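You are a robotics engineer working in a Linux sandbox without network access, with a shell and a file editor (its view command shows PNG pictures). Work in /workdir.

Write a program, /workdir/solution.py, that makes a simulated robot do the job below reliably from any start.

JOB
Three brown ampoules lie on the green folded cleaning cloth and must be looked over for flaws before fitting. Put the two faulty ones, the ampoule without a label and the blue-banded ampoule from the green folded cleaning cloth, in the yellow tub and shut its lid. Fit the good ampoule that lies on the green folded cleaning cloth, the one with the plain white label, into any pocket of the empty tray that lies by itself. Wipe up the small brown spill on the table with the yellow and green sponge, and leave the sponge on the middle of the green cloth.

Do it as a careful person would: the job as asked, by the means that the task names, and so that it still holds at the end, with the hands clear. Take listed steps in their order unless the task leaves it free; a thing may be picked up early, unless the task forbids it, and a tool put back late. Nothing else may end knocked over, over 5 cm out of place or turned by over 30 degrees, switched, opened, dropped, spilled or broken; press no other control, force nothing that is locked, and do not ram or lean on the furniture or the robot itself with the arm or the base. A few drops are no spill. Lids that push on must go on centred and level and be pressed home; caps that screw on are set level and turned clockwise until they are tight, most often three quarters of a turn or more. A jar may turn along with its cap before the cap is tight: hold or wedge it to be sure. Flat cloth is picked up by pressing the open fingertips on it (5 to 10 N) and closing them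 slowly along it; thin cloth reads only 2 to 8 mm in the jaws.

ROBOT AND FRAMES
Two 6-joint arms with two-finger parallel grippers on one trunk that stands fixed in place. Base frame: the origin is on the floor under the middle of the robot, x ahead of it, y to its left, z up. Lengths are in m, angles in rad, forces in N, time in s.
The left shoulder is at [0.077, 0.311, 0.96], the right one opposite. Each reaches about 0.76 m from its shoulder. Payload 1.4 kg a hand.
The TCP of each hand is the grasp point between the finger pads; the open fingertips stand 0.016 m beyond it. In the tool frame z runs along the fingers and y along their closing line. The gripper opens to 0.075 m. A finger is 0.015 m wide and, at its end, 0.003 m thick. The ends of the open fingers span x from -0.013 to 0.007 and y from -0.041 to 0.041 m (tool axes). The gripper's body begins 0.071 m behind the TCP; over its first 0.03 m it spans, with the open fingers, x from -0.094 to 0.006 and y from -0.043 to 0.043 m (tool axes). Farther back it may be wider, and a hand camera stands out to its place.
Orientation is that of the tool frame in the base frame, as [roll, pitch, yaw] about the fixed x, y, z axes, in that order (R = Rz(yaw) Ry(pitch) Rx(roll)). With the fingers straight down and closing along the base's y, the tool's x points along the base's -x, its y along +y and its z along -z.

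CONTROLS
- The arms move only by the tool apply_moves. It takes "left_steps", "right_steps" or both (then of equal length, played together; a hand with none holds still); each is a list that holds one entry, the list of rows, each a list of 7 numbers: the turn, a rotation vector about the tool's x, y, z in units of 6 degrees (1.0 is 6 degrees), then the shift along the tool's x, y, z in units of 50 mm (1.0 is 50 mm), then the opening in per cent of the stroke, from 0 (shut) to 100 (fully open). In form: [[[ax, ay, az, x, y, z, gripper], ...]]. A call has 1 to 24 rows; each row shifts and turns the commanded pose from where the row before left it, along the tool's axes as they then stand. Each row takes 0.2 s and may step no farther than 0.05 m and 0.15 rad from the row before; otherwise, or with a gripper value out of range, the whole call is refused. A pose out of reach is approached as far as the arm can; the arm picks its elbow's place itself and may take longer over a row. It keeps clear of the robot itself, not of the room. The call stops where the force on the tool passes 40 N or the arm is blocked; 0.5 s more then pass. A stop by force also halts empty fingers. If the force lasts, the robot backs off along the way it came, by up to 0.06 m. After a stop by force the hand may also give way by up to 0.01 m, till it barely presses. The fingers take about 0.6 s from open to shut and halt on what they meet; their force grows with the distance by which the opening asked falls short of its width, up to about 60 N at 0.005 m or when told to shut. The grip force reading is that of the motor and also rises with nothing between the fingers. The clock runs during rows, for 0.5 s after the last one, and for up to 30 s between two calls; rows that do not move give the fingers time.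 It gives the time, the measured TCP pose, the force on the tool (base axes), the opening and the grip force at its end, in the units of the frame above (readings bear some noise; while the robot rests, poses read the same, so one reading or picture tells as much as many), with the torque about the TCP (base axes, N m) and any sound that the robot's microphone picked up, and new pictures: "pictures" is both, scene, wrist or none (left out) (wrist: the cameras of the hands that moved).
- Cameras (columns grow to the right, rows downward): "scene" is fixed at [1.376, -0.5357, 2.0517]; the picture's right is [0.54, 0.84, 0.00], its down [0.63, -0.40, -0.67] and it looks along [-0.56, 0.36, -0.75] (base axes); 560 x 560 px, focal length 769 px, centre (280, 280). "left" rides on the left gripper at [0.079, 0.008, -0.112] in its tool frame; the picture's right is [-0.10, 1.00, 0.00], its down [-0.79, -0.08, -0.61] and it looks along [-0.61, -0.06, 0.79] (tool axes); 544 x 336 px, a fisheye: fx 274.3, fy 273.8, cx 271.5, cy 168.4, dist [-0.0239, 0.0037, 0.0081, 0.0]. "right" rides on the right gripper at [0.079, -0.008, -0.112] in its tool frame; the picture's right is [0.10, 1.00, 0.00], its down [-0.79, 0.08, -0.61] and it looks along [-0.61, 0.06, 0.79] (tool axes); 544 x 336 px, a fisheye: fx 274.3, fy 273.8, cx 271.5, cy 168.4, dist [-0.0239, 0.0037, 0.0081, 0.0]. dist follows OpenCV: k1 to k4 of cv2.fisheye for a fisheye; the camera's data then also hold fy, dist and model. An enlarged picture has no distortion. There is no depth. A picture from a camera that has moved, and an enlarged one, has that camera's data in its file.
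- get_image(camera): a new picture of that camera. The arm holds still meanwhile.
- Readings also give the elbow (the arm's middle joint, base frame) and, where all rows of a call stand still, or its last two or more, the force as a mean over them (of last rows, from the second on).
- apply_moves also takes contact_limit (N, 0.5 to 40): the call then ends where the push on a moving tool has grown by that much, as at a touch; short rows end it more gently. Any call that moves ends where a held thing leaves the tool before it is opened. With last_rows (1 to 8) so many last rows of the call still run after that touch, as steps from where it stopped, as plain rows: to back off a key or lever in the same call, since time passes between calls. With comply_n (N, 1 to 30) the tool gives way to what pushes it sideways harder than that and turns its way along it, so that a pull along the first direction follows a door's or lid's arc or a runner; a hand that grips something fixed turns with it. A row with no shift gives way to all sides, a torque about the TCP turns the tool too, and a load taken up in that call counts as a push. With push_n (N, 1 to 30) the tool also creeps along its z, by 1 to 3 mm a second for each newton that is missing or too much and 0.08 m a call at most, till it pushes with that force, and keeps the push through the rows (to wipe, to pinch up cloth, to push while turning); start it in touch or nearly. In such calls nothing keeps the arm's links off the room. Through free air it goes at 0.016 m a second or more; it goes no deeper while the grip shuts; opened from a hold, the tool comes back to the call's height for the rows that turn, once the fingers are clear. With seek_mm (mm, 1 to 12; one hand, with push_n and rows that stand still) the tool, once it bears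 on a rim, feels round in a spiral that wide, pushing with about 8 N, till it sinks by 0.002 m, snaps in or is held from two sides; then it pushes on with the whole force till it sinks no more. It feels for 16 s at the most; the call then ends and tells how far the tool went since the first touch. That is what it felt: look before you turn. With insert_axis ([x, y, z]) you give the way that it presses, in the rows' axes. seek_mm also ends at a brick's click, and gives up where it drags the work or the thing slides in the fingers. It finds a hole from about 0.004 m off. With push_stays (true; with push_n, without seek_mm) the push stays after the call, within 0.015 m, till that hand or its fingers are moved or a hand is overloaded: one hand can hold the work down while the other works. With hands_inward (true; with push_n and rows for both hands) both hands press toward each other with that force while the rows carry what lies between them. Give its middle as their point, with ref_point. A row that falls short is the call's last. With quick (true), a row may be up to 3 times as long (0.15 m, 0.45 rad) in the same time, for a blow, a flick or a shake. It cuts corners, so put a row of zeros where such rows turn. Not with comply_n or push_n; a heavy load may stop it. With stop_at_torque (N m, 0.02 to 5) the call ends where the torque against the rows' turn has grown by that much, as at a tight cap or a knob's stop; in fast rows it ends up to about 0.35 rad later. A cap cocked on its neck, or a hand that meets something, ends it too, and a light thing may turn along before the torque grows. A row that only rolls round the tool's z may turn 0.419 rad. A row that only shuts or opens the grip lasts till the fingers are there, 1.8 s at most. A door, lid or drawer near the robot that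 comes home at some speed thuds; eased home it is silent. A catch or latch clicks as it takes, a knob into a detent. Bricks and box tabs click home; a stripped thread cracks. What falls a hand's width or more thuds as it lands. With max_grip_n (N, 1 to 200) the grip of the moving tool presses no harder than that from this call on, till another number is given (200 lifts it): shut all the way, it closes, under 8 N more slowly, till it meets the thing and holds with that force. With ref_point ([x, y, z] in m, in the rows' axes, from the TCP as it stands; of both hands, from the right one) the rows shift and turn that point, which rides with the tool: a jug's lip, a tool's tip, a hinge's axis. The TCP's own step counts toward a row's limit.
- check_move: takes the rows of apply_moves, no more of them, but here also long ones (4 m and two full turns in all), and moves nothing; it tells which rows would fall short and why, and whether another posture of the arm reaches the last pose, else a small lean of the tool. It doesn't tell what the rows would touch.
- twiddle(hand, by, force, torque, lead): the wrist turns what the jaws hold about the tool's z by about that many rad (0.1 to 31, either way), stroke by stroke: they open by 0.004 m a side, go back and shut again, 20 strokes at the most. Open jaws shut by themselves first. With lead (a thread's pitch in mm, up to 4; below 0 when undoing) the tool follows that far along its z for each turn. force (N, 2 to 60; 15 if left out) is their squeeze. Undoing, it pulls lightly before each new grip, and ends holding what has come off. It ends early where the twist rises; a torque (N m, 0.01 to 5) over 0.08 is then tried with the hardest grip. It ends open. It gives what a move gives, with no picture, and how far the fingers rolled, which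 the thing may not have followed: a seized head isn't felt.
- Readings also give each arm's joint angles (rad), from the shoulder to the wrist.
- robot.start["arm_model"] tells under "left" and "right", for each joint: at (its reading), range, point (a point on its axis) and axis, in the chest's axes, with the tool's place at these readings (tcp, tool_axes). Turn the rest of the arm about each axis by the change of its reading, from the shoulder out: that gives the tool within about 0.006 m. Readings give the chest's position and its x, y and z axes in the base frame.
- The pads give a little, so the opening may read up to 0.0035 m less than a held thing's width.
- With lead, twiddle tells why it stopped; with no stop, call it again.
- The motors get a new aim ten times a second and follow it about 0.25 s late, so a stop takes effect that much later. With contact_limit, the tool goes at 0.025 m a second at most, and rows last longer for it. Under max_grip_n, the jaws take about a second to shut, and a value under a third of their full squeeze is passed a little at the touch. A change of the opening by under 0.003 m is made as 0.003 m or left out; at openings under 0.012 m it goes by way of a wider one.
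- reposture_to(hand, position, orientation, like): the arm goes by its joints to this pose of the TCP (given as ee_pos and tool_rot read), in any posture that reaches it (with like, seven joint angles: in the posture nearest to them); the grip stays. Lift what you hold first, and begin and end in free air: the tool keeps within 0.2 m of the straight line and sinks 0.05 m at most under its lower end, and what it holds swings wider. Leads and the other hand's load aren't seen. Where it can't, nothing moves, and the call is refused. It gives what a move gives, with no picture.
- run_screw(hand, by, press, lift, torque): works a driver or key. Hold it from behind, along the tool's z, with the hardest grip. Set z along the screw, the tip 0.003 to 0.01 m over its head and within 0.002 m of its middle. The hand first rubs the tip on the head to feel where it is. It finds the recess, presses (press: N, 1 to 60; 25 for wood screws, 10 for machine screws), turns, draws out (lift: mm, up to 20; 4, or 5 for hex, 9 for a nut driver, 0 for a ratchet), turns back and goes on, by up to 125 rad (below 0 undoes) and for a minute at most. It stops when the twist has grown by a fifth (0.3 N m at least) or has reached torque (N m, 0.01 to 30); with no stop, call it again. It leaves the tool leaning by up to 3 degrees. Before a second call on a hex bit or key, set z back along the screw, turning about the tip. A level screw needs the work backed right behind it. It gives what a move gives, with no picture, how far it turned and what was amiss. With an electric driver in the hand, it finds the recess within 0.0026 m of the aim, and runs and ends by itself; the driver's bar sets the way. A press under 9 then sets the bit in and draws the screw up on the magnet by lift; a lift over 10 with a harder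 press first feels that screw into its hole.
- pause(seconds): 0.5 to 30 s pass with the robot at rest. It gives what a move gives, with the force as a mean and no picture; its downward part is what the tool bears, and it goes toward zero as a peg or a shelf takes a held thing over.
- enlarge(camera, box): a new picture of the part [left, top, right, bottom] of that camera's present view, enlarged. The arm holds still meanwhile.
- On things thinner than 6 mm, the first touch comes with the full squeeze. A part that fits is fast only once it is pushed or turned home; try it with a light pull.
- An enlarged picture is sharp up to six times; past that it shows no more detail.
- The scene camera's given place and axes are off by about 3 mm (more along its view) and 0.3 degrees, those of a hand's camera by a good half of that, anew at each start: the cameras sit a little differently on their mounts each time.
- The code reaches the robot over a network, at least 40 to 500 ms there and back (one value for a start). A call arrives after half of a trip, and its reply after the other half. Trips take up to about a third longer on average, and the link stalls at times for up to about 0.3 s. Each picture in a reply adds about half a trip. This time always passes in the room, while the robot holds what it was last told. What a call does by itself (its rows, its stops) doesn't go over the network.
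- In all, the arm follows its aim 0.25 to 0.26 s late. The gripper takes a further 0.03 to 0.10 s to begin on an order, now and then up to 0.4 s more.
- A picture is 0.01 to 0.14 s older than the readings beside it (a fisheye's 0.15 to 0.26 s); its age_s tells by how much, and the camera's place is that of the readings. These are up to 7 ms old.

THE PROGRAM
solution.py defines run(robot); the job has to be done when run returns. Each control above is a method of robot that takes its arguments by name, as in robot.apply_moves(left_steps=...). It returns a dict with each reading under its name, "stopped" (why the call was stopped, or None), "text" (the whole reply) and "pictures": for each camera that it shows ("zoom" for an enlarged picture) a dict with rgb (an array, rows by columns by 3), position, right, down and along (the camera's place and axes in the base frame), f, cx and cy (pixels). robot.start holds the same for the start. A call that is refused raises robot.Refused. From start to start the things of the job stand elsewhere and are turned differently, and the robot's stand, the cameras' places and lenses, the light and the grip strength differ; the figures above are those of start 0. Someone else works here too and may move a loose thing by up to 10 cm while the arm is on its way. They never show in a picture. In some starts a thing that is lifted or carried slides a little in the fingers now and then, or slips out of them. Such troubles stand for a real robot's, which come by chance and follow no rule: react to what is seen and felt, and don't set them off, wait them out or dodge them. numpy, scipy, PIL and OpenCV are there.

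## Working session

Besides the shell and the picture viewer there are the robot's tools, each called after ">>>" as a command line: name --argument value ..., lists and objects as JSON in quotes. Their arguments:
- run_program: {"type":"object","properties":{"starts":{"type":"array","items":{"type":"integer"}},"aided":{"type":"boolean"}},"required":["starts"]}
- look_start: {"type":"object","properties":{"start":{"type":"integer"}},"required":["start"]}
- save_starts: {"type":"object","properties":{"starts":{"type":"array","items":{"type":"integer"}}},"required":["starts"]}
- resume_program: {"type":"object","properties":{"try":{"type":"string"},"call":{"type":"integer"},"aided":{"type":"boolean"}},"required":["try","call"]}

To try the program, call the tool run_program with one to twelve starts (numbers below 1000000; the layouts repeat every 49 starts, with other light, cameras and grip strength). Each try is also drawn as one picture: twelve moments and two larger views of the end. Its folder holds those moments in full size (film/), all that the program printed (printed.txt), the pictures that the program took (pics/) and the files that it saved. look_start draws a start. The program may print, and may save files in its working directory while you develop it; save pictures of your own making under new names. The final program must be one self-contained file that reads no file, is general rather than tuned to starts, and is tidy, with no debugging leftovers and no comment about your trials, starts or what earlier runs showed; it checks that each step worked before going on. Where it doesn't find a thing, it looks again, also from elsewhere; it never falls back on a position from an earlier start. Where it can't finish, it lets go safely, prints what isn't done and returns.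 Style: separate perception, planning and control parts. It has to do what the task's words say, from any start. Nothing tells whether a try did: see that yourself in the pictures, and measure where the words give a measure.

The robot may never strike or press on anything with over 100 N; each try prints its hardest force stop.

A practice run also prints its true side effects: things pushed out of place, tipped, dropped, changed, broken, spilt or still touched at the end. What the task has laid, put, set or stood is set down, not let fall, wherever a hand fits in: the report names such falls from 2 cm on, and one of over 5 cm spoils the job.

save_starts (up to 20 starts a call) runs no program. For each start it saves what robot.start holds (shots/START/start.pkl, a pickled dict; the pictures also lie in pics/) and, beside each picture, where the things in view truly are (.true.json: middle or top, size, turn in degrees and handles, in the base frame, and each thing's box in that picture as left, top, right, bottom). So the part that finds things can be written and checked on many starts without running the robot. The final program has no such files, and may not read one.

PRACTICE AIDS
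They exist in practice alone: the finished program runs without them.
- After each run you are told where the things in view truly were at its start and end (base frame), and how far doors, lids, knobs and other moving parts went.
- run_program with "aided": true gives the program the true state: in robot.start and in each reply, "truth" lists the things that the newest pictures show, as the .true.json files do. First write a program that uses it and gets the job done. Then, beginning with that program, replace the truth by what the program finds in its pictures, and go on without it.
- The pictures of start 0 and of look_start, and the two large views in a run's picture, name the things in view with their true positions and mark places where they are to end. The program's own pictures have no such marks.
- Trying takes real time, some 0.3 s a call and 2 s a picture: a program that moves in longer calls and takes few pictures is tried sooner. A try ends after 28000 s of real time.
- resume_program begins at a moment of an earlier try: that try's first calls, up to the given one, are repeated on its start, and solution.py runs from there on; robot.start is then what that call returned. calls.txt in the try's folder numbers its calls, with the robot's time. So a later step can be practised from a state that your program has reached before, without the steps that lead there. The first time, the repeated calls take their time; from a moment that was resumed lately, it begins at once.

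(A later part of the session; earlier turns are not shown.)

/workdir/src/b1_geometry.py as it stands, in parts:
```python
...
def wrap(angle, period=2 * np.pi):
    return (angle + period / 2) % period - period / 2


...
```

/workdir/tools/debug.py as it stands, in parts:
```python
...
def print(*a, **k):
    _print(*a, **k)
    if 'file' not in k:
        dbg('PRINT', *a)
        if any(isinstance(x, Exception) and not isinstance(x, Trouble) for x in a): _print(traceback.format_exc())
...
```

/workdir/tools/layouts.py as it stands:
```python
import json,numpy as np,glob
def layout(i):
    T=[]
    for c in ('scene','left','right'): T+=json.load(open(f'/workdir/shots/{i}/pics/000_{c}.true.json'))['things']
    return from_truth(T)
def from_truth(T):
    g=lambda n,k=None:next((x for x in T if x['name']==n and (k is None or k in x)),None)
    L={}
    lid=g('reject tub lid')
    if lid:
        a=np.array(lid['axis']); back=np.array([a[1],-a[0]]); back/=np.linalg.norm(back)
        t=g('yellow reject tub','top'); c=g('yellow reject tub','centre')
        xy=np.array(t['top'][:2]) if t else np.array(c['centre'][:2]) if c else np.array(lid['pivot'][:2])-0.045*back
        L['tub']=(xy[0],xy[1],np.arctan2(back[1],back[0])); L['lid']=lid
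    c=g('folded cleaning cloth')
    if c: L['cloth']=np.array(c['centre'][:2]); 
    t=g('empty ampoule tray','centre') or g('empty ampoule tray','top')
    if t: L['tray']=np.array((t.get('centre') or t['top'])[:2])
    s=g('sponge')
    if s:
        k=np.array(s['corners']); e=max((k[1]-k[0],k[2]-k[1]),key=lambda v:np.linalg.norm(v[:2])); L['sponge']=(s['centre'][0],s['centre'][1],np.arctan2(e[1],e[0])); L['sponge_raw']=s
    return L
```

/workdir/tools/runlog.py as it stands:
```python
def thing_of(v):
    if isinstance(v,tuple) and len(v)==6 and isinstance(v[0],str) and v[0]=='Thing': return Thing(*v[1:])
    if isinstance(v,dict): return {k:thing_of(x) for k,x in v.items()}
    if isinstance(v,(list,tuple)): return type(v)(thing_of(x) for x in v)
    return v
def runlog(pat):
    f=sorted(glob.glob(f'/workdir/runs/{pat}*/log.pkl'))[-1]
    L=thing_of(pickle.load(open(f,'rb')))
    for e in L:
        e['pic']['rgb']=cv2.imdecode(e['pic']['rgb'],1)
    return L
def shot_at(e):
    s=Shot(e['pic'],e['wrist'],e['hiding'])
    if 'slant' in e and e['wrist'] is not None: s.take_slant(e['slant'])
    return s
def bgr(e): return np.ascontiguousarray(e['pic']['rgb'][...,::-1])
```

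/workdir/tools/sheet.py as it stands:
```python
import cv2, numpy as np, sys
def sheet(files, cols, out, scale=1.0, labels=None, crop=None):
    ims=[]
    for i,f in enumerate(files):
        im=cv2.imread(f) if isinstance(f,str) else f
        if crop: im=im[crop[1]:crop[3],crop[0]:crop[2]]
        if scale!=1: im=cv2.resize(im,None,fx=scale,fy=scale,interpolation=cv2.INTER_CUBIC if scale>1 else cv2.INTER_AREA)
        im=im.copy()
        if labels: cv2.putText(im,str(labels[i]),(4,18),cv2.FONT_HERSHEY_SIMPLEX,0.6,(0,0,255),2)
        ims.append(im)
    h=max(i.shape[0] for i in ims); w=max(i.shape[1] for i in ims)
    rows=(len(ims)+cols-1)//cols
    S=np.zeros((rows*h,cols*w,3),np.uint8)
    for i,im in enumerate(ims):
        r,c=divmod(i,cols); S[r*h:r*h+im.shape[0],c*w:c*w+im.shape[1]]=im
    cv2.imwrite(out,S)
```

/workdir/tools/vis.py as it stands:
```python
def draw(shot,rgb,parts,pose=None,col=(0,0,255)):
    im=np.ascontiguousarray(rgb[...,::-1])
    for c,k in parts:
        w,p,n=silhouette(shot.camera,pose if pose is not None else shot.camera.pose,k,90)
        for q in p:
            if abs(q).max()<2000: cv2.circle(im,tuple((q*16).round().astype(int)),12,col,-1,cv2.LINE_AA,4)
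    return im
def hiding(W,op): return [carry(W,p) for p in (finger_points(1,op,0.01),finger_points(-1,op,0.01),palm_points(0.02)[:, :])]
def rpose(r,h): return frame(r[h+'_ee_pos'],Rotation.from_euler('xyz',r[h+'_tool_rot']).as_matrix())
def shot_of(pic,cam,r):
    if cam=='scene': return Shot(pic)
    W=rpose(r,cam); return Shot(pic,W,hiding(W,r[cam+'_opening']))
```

```bash
cd /workdir && cat tools/tr.sh; cat tools/show.py; head -c 9000 runs/023_start188/debug.txt
```

```text
#!/bin/sh
# tools/tr.sh RUN from to
grep -v "refine\|^\[...\]     go [LR] tip\[260" /workdir/runs/$1/debug.txt | awk -v a=$2 -v b=$3 '{n=substr($0,2,index($0,"]")-2)+0} n>=a && n<=b' | sed 's/  */ /g; s/-> None//; s/observe_ampoules/amp/' | cut -c1-${4:-170}
import sys; exec(open('/workdir/tools/lib.py').read())
L=runlog(sys.argv[1]); idx=eval(sys.argv[2]); cols=int(sys.argv[3]) if len(sys.argv)>3 else 3; sc=float(sys.argv[4]) if len(sys.argv)>4 else 1
ims=[]
for i in idx:
    e=L[i]; im=bgr(e)
    if len(sys.argv)>5:
        s=shot_at(e)
        for things,(fitted,q,sl) in e.get('fits',[]):
            im=draw(s,im[...,::-1],[p for t in fitted for p in parts_of(t)],s.pose_with(sl))
    ims.append(im)
sheet(ims,cols,'/tmp/v.png',sc,[f"#{i} {L[i]['tag']}" for i in idx])
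[  0] > take_stock 
[  1]     sight #0 -> {cloth[452, 174, 720] y0} 
[  1]       refine #0 ['tub'] (0.455) [0.0, 0.0, 2.0]
[  1]     sight #0 -> {} 
[  1]       refine #0 ['tray'] (0.909) [0.0, 0.0, 2.0]
[  1]     sight #0 -> {tray[393, -27, 720] y-0} 
[  1]       refine #0 ['sponge'] (1) [0.0, 0.0, 2.0]
[  1]     sight #0 -> {sponge[617, -287, 720] y-73} 
[  1]     sight #0 -> {spill[392, -192, 720] y0} 
[  2]     go L tip[260, 470, 990] t0 -> None [-2.1, 0.9, 0.7]
[  3]     go R tip[260, -470, 990] t0 -> None [0.7, -2.4, -4.4]
[  3] > survey (tub)
[  4]       refine #1 ['tub'] (0.445) [0.0, 0.0, 2.0]
[  4]     sight #1 -> {} 
[  5]     go R tip[355, -257, 943] t7 -> None [-0.2, -0.1, 1.0]
[  7]     sight #2 -> {} 
[  8]     go R tip[260, -470, 990] t0 -> None [-1.6, 0.1, 0.9]
[  9]     go L tip[346, 153, 943] t7 -> None [0.6, -1.0, -0.6]
[ 11]       refine #3 ['tub'] (0.739) [-6.5, 20.0, 3.3]
[ 11]     sight #3 -> {tub[581, -68, 720] y147 lid121} 
[ 11] > inspect R tray
[ 12]     go L tip[260, 470, 990] t0 -> None [-4.0, 0.8, 2.1]
[ 13]     go R tip[339, -71, 868] t7 -> None [-4.6, -0.6, 0.5]
[ 15]       refine #4 ['tray'] (1) [-55.4, 64.1, -2.8]
[ 15]     sight #4 -> {tray[392, -1, 720] y2} 
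[ 15] > inspect L tray
[ 16]     go R tip[260, -470, 990] t0 -> None [0.8, -2.9, 5.8]
[ 17]     go L tip[357, 31, 811] t13 -> None [-3.4, -0.7, -3.2]
[ 19]       refine #5 ['tray'] (1) [-30.9, -11.9, 3.4]
[ 19]     sight #5 -> {cloth[445, 168, 720] y-7, tray[397, -29, 720] y-1} 
[ 19] PRINT done: find the things
[ 19] > discard bare
[ 19] > find_ampoule bare
[ 20]     go L tip[419, 177, 818] t7 -> None [-1.7, 1.1, -1.7]
[ 22]       refine #6 ['tray'] (0.991) [-34.5, -32.8, 5.4]
[ 22]     sight #6 -> {cloth[442, 170, 720] y0, tray[392, -30, 720] y-1} 
[ 23]       refine #7 ['ampoule', 'ampoule', 'ampoule'] (0.724, 0.919, 0.833) [-34.7, -34.8, 2.5]
[ 23]     observe_ampoules #7 bare -> True {ampoule[453, 171, 745] y-2, ampoule[455, 222, 745] y-2, ampoule[452, 115, 745] y-1}
[ 23] > pick L bare
[ 24]     grip L 0.032 -> None 0.0319
[ 25]     go L tip[443, 223, 802] t6 -> None [1.8, 4.3, 1.5]
[ 27]       refine #8 ['ampoule'] (0.842) [-34.5, -33.8, 1.0]
[ 27]     observe_ampoules #8 bare -> True {ampoule[453, 171, 745] y-2, ampoule[449, 222, 745] y-1, ampoule[452, 115, 745] y-1}
[ 35]     lower L tip[440, 222, 754] t6 0.033 -> True tip[442, 222, 741] t6 F[-1.0, 1.6, 6.8]
[ 36]     grip L 0 15 -> None 0.0095
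[ 37] > lay_aside L
[ 39]     go L tip[336, 26, 883] t7 -> None [-0.9, -1.1, 1.5]
[ 41] > lay L Plan(15.6)
[ 42]     go L tip[354, 74, 757] t6 -> None [-2.8, 2.0, -2.3]
[ 48]     lower L tip[354, 74, 732] t6 0.033 -> True tip[356, 72, 723] t6 F[-2.5, 1.2, 8.1]
[ 49]    ! stopped in row 1 (left hand): the force on the tool passed its limit at 40 N (the readings are from after the stop); the commanded pose is now the measured one []
[ 49] PRINT   trouble: the left arm was stopped (stopped in row 1 (left hand): the force on the tool passed its limit at 40 N (the readings are from after the stop); the commanded pose is now the measured one)
[ 49] > recover 
[ 51]    opening (0.032, 0.075)
[ 51] > discard bare
[ 51] > find_ampoule bare
[ 52]     go L tip[340, 94, 818] t7 -> None [1.5, -2.2, 1.8]
[ 54]     sight #11 -> {cloth[445, 176, 720] y0} 
[ 55]       refine #12 ['ampoule', 'ampoule'] (0.798, 0.754) [-35.4, -31.0, 0.5]
[ 55]       refine #12 ['ampoule'] (0.582) [-35.4, -31.0, 0.5]
[ 55]     observe_ampoules #12 bare -> True {ampoule[457, 168, 745] y-2, ampoule[458, 112, 745] y-0, ampoule[362, 68, 725] y45}
[ 55] > inspect R tub False
[ 56]     go L tip[260, 470, 990] t0 -> None [-3.3, -0.5, 1.2]
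[ 57]     go R tip[498, -105, 931] t19 -> None [-1.3, 1.3, -4.0]
[ 59]       refine #13 ['sponge', 'tub'] (0.955, 0.898) [-12.4, 118.6, -5.5]
[ 59]     sight #13 -> {sponge[631, -271, 720] y-70, tub[610, -54, 720] y149 lid120} 
[ 59] > pick R bare
[ 60]     grip R 0.032 -> None 0.0319
[ 61]     go R tip[354, 59, 782] t6 -> None [-7.8, -2.6, -4.1]
[ 63]       refine #14 ['tray', 'tub'] (0.975, 0.107) [-37.9, 102.9, 3.4]
[ 63]     sight #14 -> {tray[386, 7, 720] y0} 
[ 64]     observe_ampoules #15 bare -> False {ampoule[457, 168, 745] y-2, ampoule[458, 112, 745] y-0, ampoule[362, 68, 725] y45}
[ 64] PRINT   trouble: the ampoule is no longer where it was
[ 64] > recover 
[ 65] > discard bare
[ 65] > find_ampoule bare
[ 66]     go R tip[260, -470, 990] t0 -> None [-2.7, 2.0, 0.1]
[ 67]     go L tip[340, 84, 818] t7 -> None [-2.1, 3.5, -5.2]
[ 69]     sight #16 -> {cloth[445, 173, 720] y0} 
[ 70]       refine #17 ['ampoule'] (0.743) [-35.6, -28.1, 0.7]
[ 70]     observe_ampoules #17 bare -> False {ampoule[457, 168, 745] y-2, ampoule[457, 114, 745] y-3}
[ 71]     go L tip[288, 58, 895] t7 -> None [0.3, 1.4, -2.1]
[ 73]       refine #18 ['tray'] (0.99) [-39.5, -20.7, 2.4]
[ 73]     sight #18 -> {tray[397, -29, 720] y-1} 
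[ 74]       refine #19 ['ampoule'] (0.629) [-39.5, -20.7, 2.4]
[ 74]     observe_ampoules #19 bare -> True {ampoule[457, 168, 745] y-2, ampoule[457, 114, 745] y-3, ampoule[365, 72, 725] y42}
[ 74] > pick R bare
[ 75]     go L tip[260, 470, 990] t0 -> None [-3.6, 1.4, 2.9]
[ 76]     grip R 0.032 -> None 0.0319
[ 77]     go R tip[355, 64, 782] t6 -> None [-7.3, 0.3, -5.0]
[ 79]       refine #20 ['tray', 'tub'] (0.99, 0.608) [-79.0, 77.1, -0.4]
[ 79]     sight #20 -> {tray[391, 1, 720] y2, tub[608, -40, 720] y151 lid121} 
[ 80]     observe_ampoules #21 bare -> False {ampoule[457, 168, 745] y-2, ampoule[457, 114, 745] y-3, ampoule[365, 72, 725] y42}
[ 80] PRINT   trouble: the ampoule is no longer where it was
[ 80] > recover 
[ 81] > discard bare
[ 81] > find_ampoule bare
[ 83]     go R tip[260, -470, 990] t0 -> None [-4.5, 1.4, -0.5]
[ 84]     go L tip[343, 89, 818] t7 -> None [-2.8, -0.2, -5.7]
[ 86]     sight #22 -> {cloth[442, 173, 720] y0} 
[ 87]       refine #23 ['ampoule', 'ampoule'] (0.88, 0.797) [-40.2, -15.1, -0.2]
[ 87]     observe_ampoules #23 bare -> False {ampoule[454, 169, 745] y-2, ampoule[453, 114, 745] y-3}
[ 88]     go L tip[291, 62, 895] t7 -> None [1.3, 1.7, -2.9]
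[ 90]       refine #24 ['tray'] (1) [-43.7, -17.5, 2.4]
[ 90]     sight #24 -> {cloth[442, 167, 720] y0, tray[396, -30, 720] y-1} 
[ 91]       refine #25 ['ampoule'] (0.641) [-43.7, -17.5, 2.4]
[ 91]     observe_ampoules #25 bare -> True {ampoule[454, 169, 745] y-2, ampoule[453, 114, 745] y-3, ampoule[363, 70, 725] y46}
[ 91] > pick R bare
[ 92]     go L tip[260, 470, 990] t0 -> None [-2.1, 1.5, 1.4]
[ 93]     grip R 0.032 -> None 0.0319
[ 94]     go R tip[355, 61, 782] t6 -> None [-8.4, -1.5, -3.5]
[ 96]       refine #26 ['tray', 'tub'] (1, 0.14) [-77.3, 86.5, -0.6]
[ 96]     sight #26 -> {tray[389, 3, 720] y2} 
[ 97]     observe_ampoules #27 bare -> False {ampoule[454, 169, 745] y-2, ampoule[453, 114, 745] y-3, ampoule[363, 70, 725] y46}
[ 97] PRINT   trouble: the ampoule is no longer where it was
[ 97] > recover 
[ 98] > discard bare
[ 98] > find_ampoule bare
[100]     go R tip[260, -470, 990] t0 -> None [-2.9, 1.6, -1.2]
[101]     go L tip[342, 87, 818] t7 -> None [-3.3, 3.8, -3.8]
[103]     sight #28 -> {cloth[442, 173, 720] y0} 
[104]       refine #29 ['ampoule', 'ampoule'] (0.89, 0.805) [-44.5, -13.5, -0.0]
[104]     observe_ampoules #29 bare -> False {ampoule[453, 168, 745] y-2, ampoule[453, 113, 745] y-1}
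[105]     go L tip[290, 60, 895] t7 -> None [-0.6, 1.6, -2.9]
[107]       refine #30 ['tray'] (1) [-46.4, -16.8, 2.4]
[107]     sight #30 -> {cloth[442, 165, 720] y0, tray[396, -30, 720] y-1} 
[108]       refine #31 ['ampoule'] (0.692) [-46.4, -16.8, 2.4]
[108]     observe_ampoules #31 bare -> True {ampoule[453, 168, 745] y-2, ampoule[453, 113, 745] y-1, ampoule[363, 71, 725] y42}
[108] > pick R bare
[109]     go L tip[260, 470, 990] t0 -> None [-3.2, 3.4, 0.8]
[110]     grip R 0.032 -> None 0.0319
[111]     go R tip[354, 63, 782] t6 -> None [-8.2, -0.2, -0.3]
[113]       refine #32 ['tray', 'tub'] (1, 0.642) [-82.4, 81.4, -1.0]
[113]     sight #32 -> {tray[391, 2, 720] y2, tub[608, -40, 720] y151 lid122} 
[114]     observe_ampoules #33 bare -> False {ampoule[453, 168, 745] y-2, ampoule[453, 113, 745] y-1, ampoule[363, 71, 725] y42}
[114] PRINT   trouble: the ampoule is no longer where it was
[114] PRINT NOT DONE: put the ampoule without a label in the tub (the ampoule is no longer where it was)
[114] > discard blue
[114] > find_ampoule blue
[116]     go R tip[260, -470, 990] t0 -> None [-1.9, -1.2, -1.1]
[117]     go L tip[428, 177, 818] t7 -> None [2.7, 0.2, -2.5]
[119]       refine #34 ['tray'] (0.991) [-34.0, -29.3, 5.1]
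[119]     sight #34 -> {cloth[445, 166, 720] y0, tray[391, -31, 720] y-1} 
[120]       refine #35 ['ampoule', 'ampoule'] (0.771, 0.698) [-34.2, -29.5, 2.0]
[120]     observe_ampoules #35 blue -> True {ampoule[451, 114, 745] y0, ampoule[363, 71, 725] y42, ampoule[451, 170, 745] y-1}
[120] > pick R blue
[121]     go L tip[260, 470, 990] t0 -> None [-4.9, -0.6, -4.4]
[122]     grip R 0.032 -> None 0.0319
[124]     go R tip[423, 170, 7
```

View /workdir/runs/023_start188/film.png

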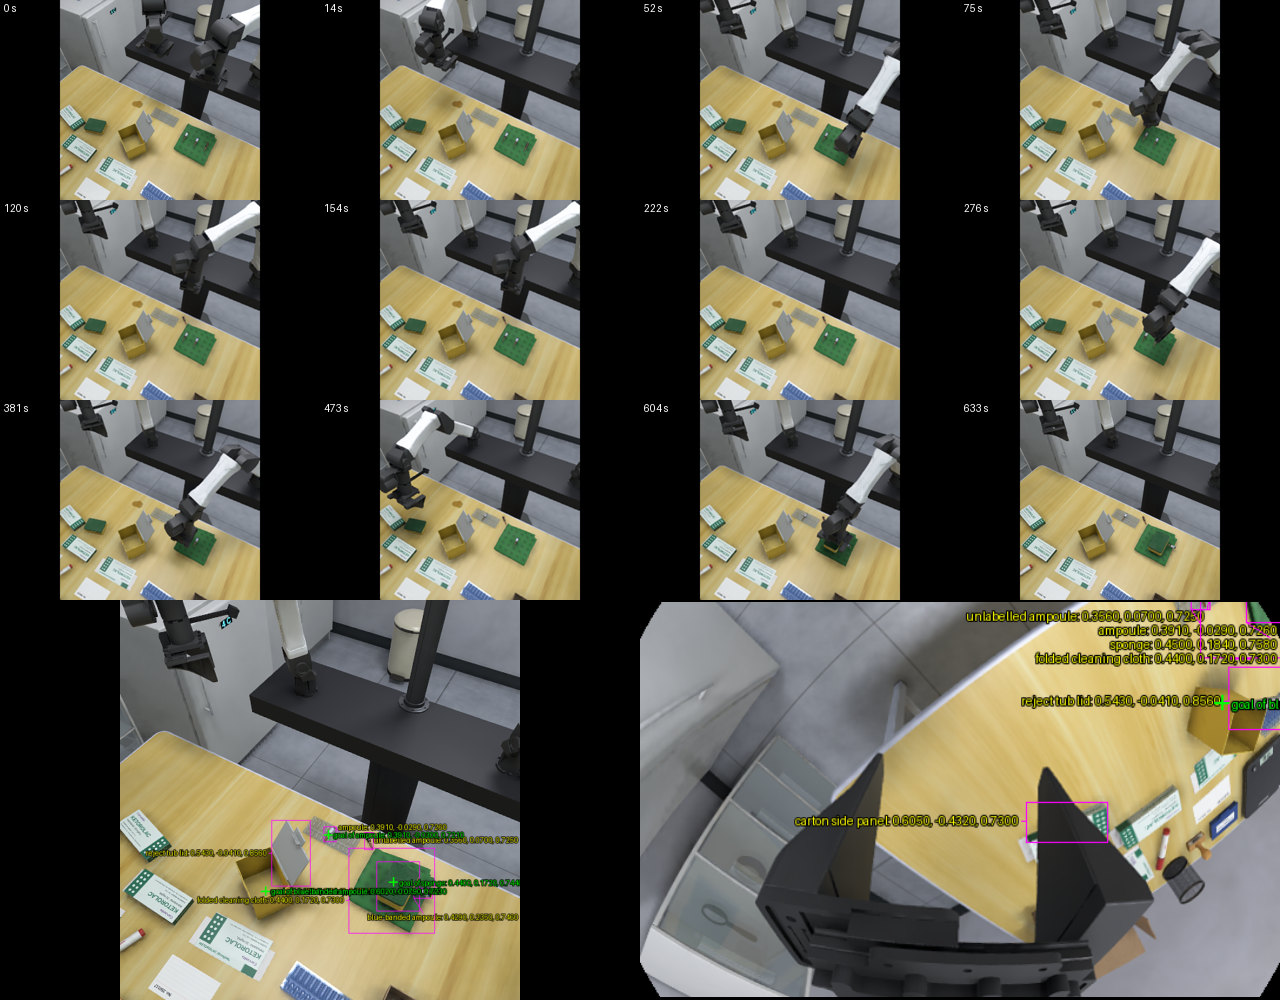

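```bash
cd /workdir && cat tools/lib.py; python3 tools/show.py 023_start188 "[4,13,14,15,20,21]" 3 1 1
```

```text
import glob,pickle,json,sys
sys.path.insert(0,'/workdir/tools')
for f in sorted(glob.glob('/workdir/src/*.py')): exec(compile(open(f).read(),f,'exec'))
from sheet import sheet
from layouts import layout,from_truth
np.set_printoptions(precision=4,suppress=True,linewidth=170)
def start(i): return pickle.load(open(f'/workdir/shots/{i}/start.pkl','rb'))
exec(open('/workdir/tools/vis.py').read())
exec(open('/workdir/tools/runlog.py').read())
def tru(e,key):
    return [((np.array(t['centre'])*1000).round().astype(int).tolist(), t.get('yaw')) for t in (e['truth'] or []) if key in t['name'] and 'centre' in t and t['centre'][1]<0.5]
def true_sponge(e):
    t=[t for t in (e['truth'] or []) if t['name']=='sponge' and 'corners' in t]
    if not t: return None
    t=t[0]; c=np.array(t['corners'])[:,:2]; a,b=c[1]-c[0],c[2]-c[1]
    d=a if np.linalg.norm(a)>np.linalg.norm(b) else b
    z=t['centre'][2]-0.016
    return Thing('sponge',np.array([*t['centre'][:2],z]),np.arctan2(d[1],d[0]),ground='cloth' if z>0.735 else 'table')
def cloth_cases():
    out=[]
    for r in ['018_start62','018_start72','018_start88','019_start111','019_start117','020_start91','020_start58','020_start55','020_start98','020_start166']:
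        for i,e in enumerate(runlog(r)):
            t=true_sponge(e)
            if e['wrist'] is not None and t and abs(t.position[2]-0.74)<0.002 and any(u[0]=='sight' and 'sponge' in u[1][1] for u in e.get('uses',[])): out.append((r,i,e,t))
    return out
```

View /tmp/v.png

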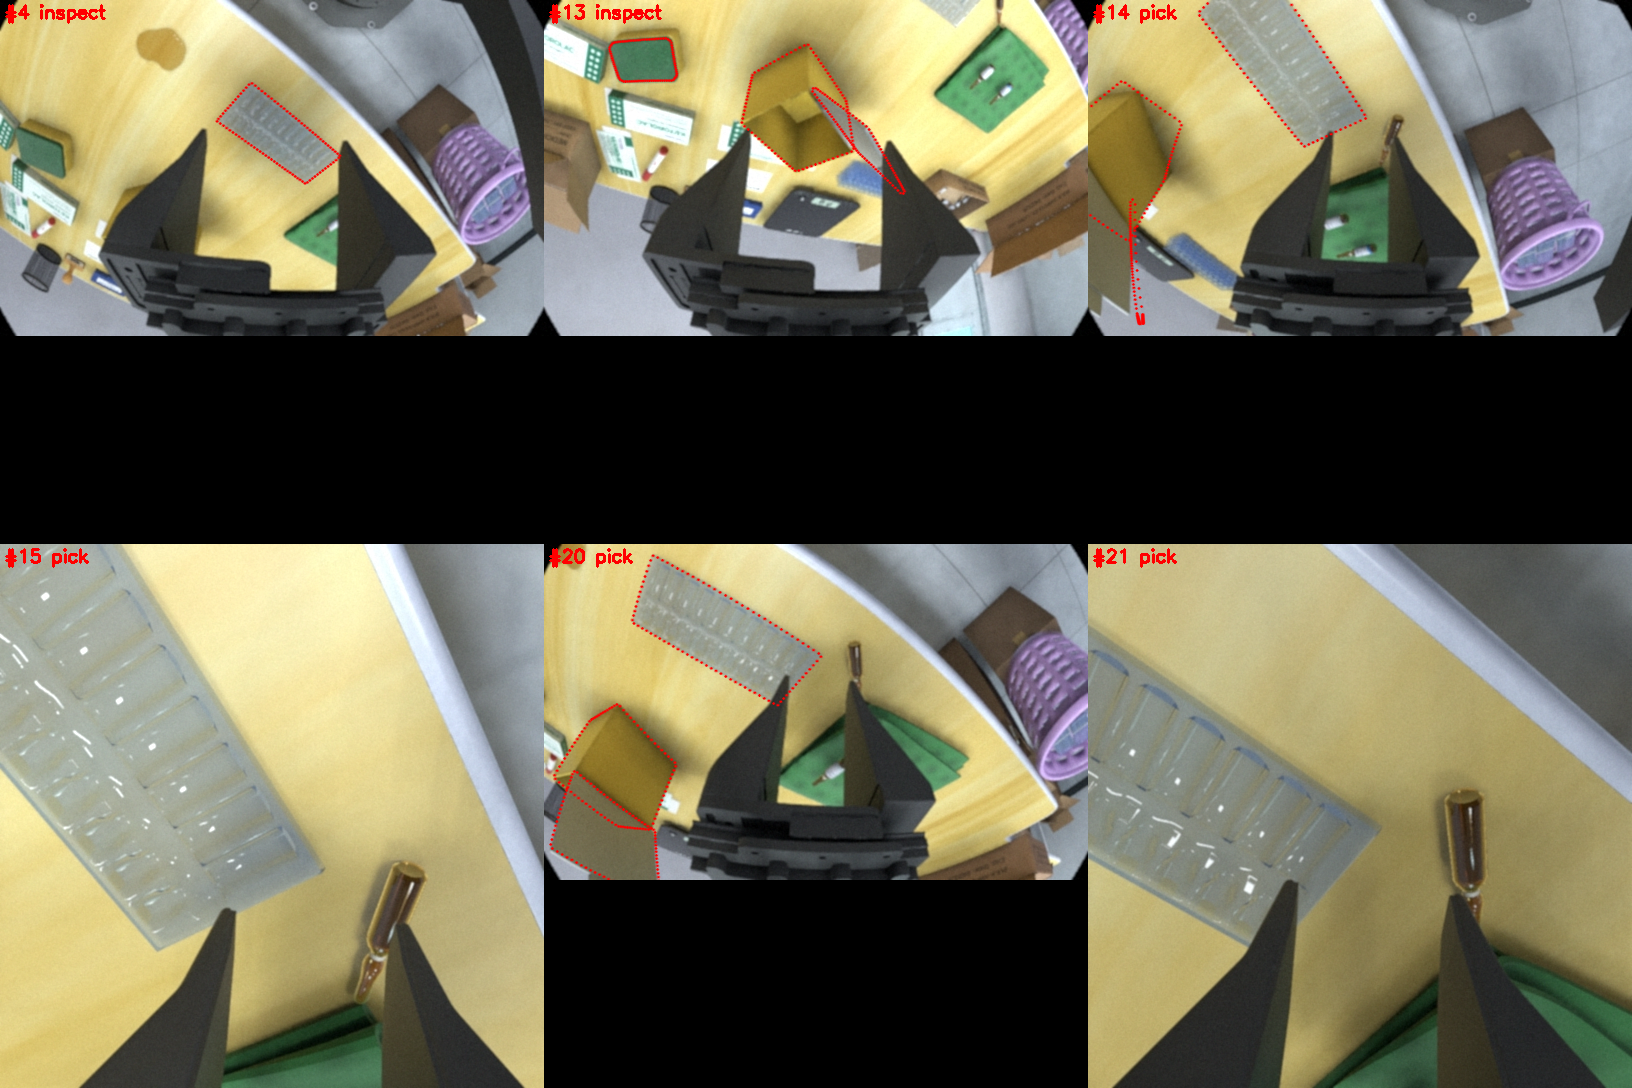

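```bash
cd /workdir && cat tools/runlog.py tools/layouts.py; ls runs | tr '\n' ' '; du -sh runs; df -h /workdir | tail -1
```

```text
def thing_of(v):
    if isinstance(v,tuple) and len(v)==6 and isinstance(v[0],str) and v[0]=='Thing': return Thing(*v[1:])
    if isinstance(v,dict): return {k:thing_of(x) for k,x in v.items()}
    if isinstance(v,(list,tuple)): return type(v)(thing_of(x) for x in v)
    return v
def runlog(pat):
    f=sorted(glob.glob(f'/workdir/runs/{pat}*/log.pkl'))[-1]
    L=thing_of(pickle.load(open(f,'rb')))
    for e in L:
        e['pic']['rgb']=cv2.imdecode(e['pic']['rgb'],1)
    return L
def shot_at(e):
    s=Shot(e['pic'],e['wrist'],e['hiding'])
    if 'slant' in e and e['wrist'] is not None: s.take_slant(e['slant'])
    return s
def bgr(e): return np.ascontiguousarray(e['pic']['rgb'][...,::-1])
import json,numpy as np,glob
def layout(i):
    T=[]
    for c in ('scene','left','right'): T+=json.load(open(f'/workdir/shots/{i}/pics/000_{c}.true.json'))['things']
    return from_truth(T)
def from_truth(T):
    g=lambda n,k=None:next((x for x in T if x['name']==n and (k is None or k in x)),None)
    L={}
    lid=g('reject tub lid')
    if lid:
        a=np.array(lid['axis']); back=np.array([a[1],-a[0]]); back/=np.linalg.norm(back)
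        t=g('yellow reject tub','top'); c=g('yellow reject tub','centre')
        xy=np.array(t['top'][:2]) if t else np.array(c['centre'][:2]) if c else np.array(lid['pivot'][:2])-0.045*back
        L['tub']=(xy[0],xy[1],np.arctan2(back[1],back[0])); L['lid']=lid
    c=g('folded cleaning cloth')
    if c: L['cloth']=np.array(c['centre'][:2]); 
    t=g('empty ampoule tray','centre') or g('empty ampoule tray','top')
    if t: L['tray']=np.array((t.get('centre') or t['top'])[:2])
    s=g('sponge')
    if s:
        k=np.array(s['corners']); e=max((k[1]-k[0],k[2]-k[1]),key=lambda v:np.linalg.norm(v[:2])); L['sponge']=(s['centre'][0],s['centre'][1],np.arctan2(e[1],e[0])); L['sponge_raw']=s
    return L
004_start39 005_start12 006_start2 007_start12 008_start12 008_start5 009_start12 010_start13 011_start39 012_start39 013_start13 013_start23 013_start39 014_start13 014_start39 015_start27 015_start32 016_start39 017_start39 018_start49 018_start62 018_start72 018_start88 019_start111 019_start117 019_start49 020_start166 020_start55 020_start58 020_start91 020_start93 020_start98 021_start111 021_start55 021_start98 022_start166 022_start55 022_start91 022_start93 022_start98 023_start157 023_start158 023_start165 023_start172 023_start181 023_start188 1.8G	runs
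/dev/vda        252G  3.3G   78G   5% /
```

```bash
cd /workdir && cat > /tmp/o.py <<'EOF'
exec(open('/workdir/tools/lib.py').read())
import os
seen=set()
for r in sorted(os.listdir('runs'),reverse=True):
    n=int(r.split('start')[1])
    if n in seen or not os.path.exists(f'runs/{r}/log.pkl'): continue
    seen.add(n)
    try: L=thing_of(pickle.load(open(f'runs/{r}/log.pkl','rb')))
    except Exception as ex: print(r,ex); continue
    lay=layout(n%49)
    out={'S':[], 'L':[], 'R':[]}
    for e in L[:14]:
        for things,(fitted,q,sl) in e.get('fits',[]):
            for t,qq in zip(fitted,q):
                if t.kind=='tray' and qq>0.8:
                    if e['wrist'] is None: h='S'
                    else:
                        m=np.linalg.inv(e['wrist'])@np.append(e['pic']['position'],1)
                        h='L' if m[1]>0 else 'R'
                    out[h].append(np.r_[(t.position[:2]-lay['tray'])*1000,np.degrees(wrap(t.yaw,np.pi)),np.array(sl)*1000])
    print(r.ljust(13),' | '.join(h+' '+(' '.join(f'{v:4.0f}' for v in np.median(out[h],axis=0)[:3 if h=='S' else 6]) if out[h] else '-') for h in 'SLR'))
EOF
python3 /tmp/o.py
```

```text
023_start188  S    3    3   -0 | L    4    0   -1  -33  -22    4 | R    2   29    2  -55   64   -3
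023_start181  S - | L   -6   -6   -2   45   -7    4 | R    2    4   -1    4    3   -2
023_start172  S   -4    4   -0 | L  -14   -2   -4   44   35    2 | R    2    3    0   30    6    0
023_start165  S - | L   10   -1    2    0  -49    5 | R   -0    8    2  -24   15    0
023_start158  S    1    5    0 | L    2   -3   -1   -4    5    5 | R    2   -2   -2    4  -16    1
023_start157  S - | L    3   -1   -0   29  -78    5 | R    1   20    1  -30   73   -3
022_start98   S - | L    9   -2    1   -2  -21    5 | R    2    6    0  -21    3    2
022_start93   S - | L    1   -7   -0    1    5    5 | R    3    3   -3  -28  -23    3
022_start91   S    0    3   -0 | L   -2   -7   -4   21   14    2 | R    7   -1    2   49  -15    5
022_start55   S   -1    1   -0 | L    3    1    1    8  -34    3 | R    7   -5    0   -2  -17    3
022_start166  S - | L    3   -4   -1   26  -21    3 | R   -4    4    4   15  -51    3
021_start111  S   -4   -3   -0 | L - | R -
020_start58   S   -0   -2   -0 | L   -5    3   -2  -12  -21    5 | R -
019_start49   S - | L    7   -2    1   -2  -25    7 | R    6    6    0  -12  -11    0
019_start117  S    1    0    0 | L    1   -2   -2   42  -16    5 | R -
018_start88   S   -3   -2   -0 | L   -2  -16   -1   42   45   -6 | R -
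018_start72   S   -4   -1   -0 | L    9   10   -1  -49  -36    3 | R -
018_start62   S   -3   -8   -0 | L    6    8    0  -40  -19    3 | R -
016_start39   S - | L   -1  -19   -1   -3   41   -0 | R   11   11   -0   44    2    4
015_start32   S - | L - | R -
015_start27   S - | L - | R -
014_start13   S - | L - | R -
013_start23   S - | L - | R -
009_start12   S - | L - | R -
008_start5    S - | L - | R -
006_start2    S - | L - | R -
```

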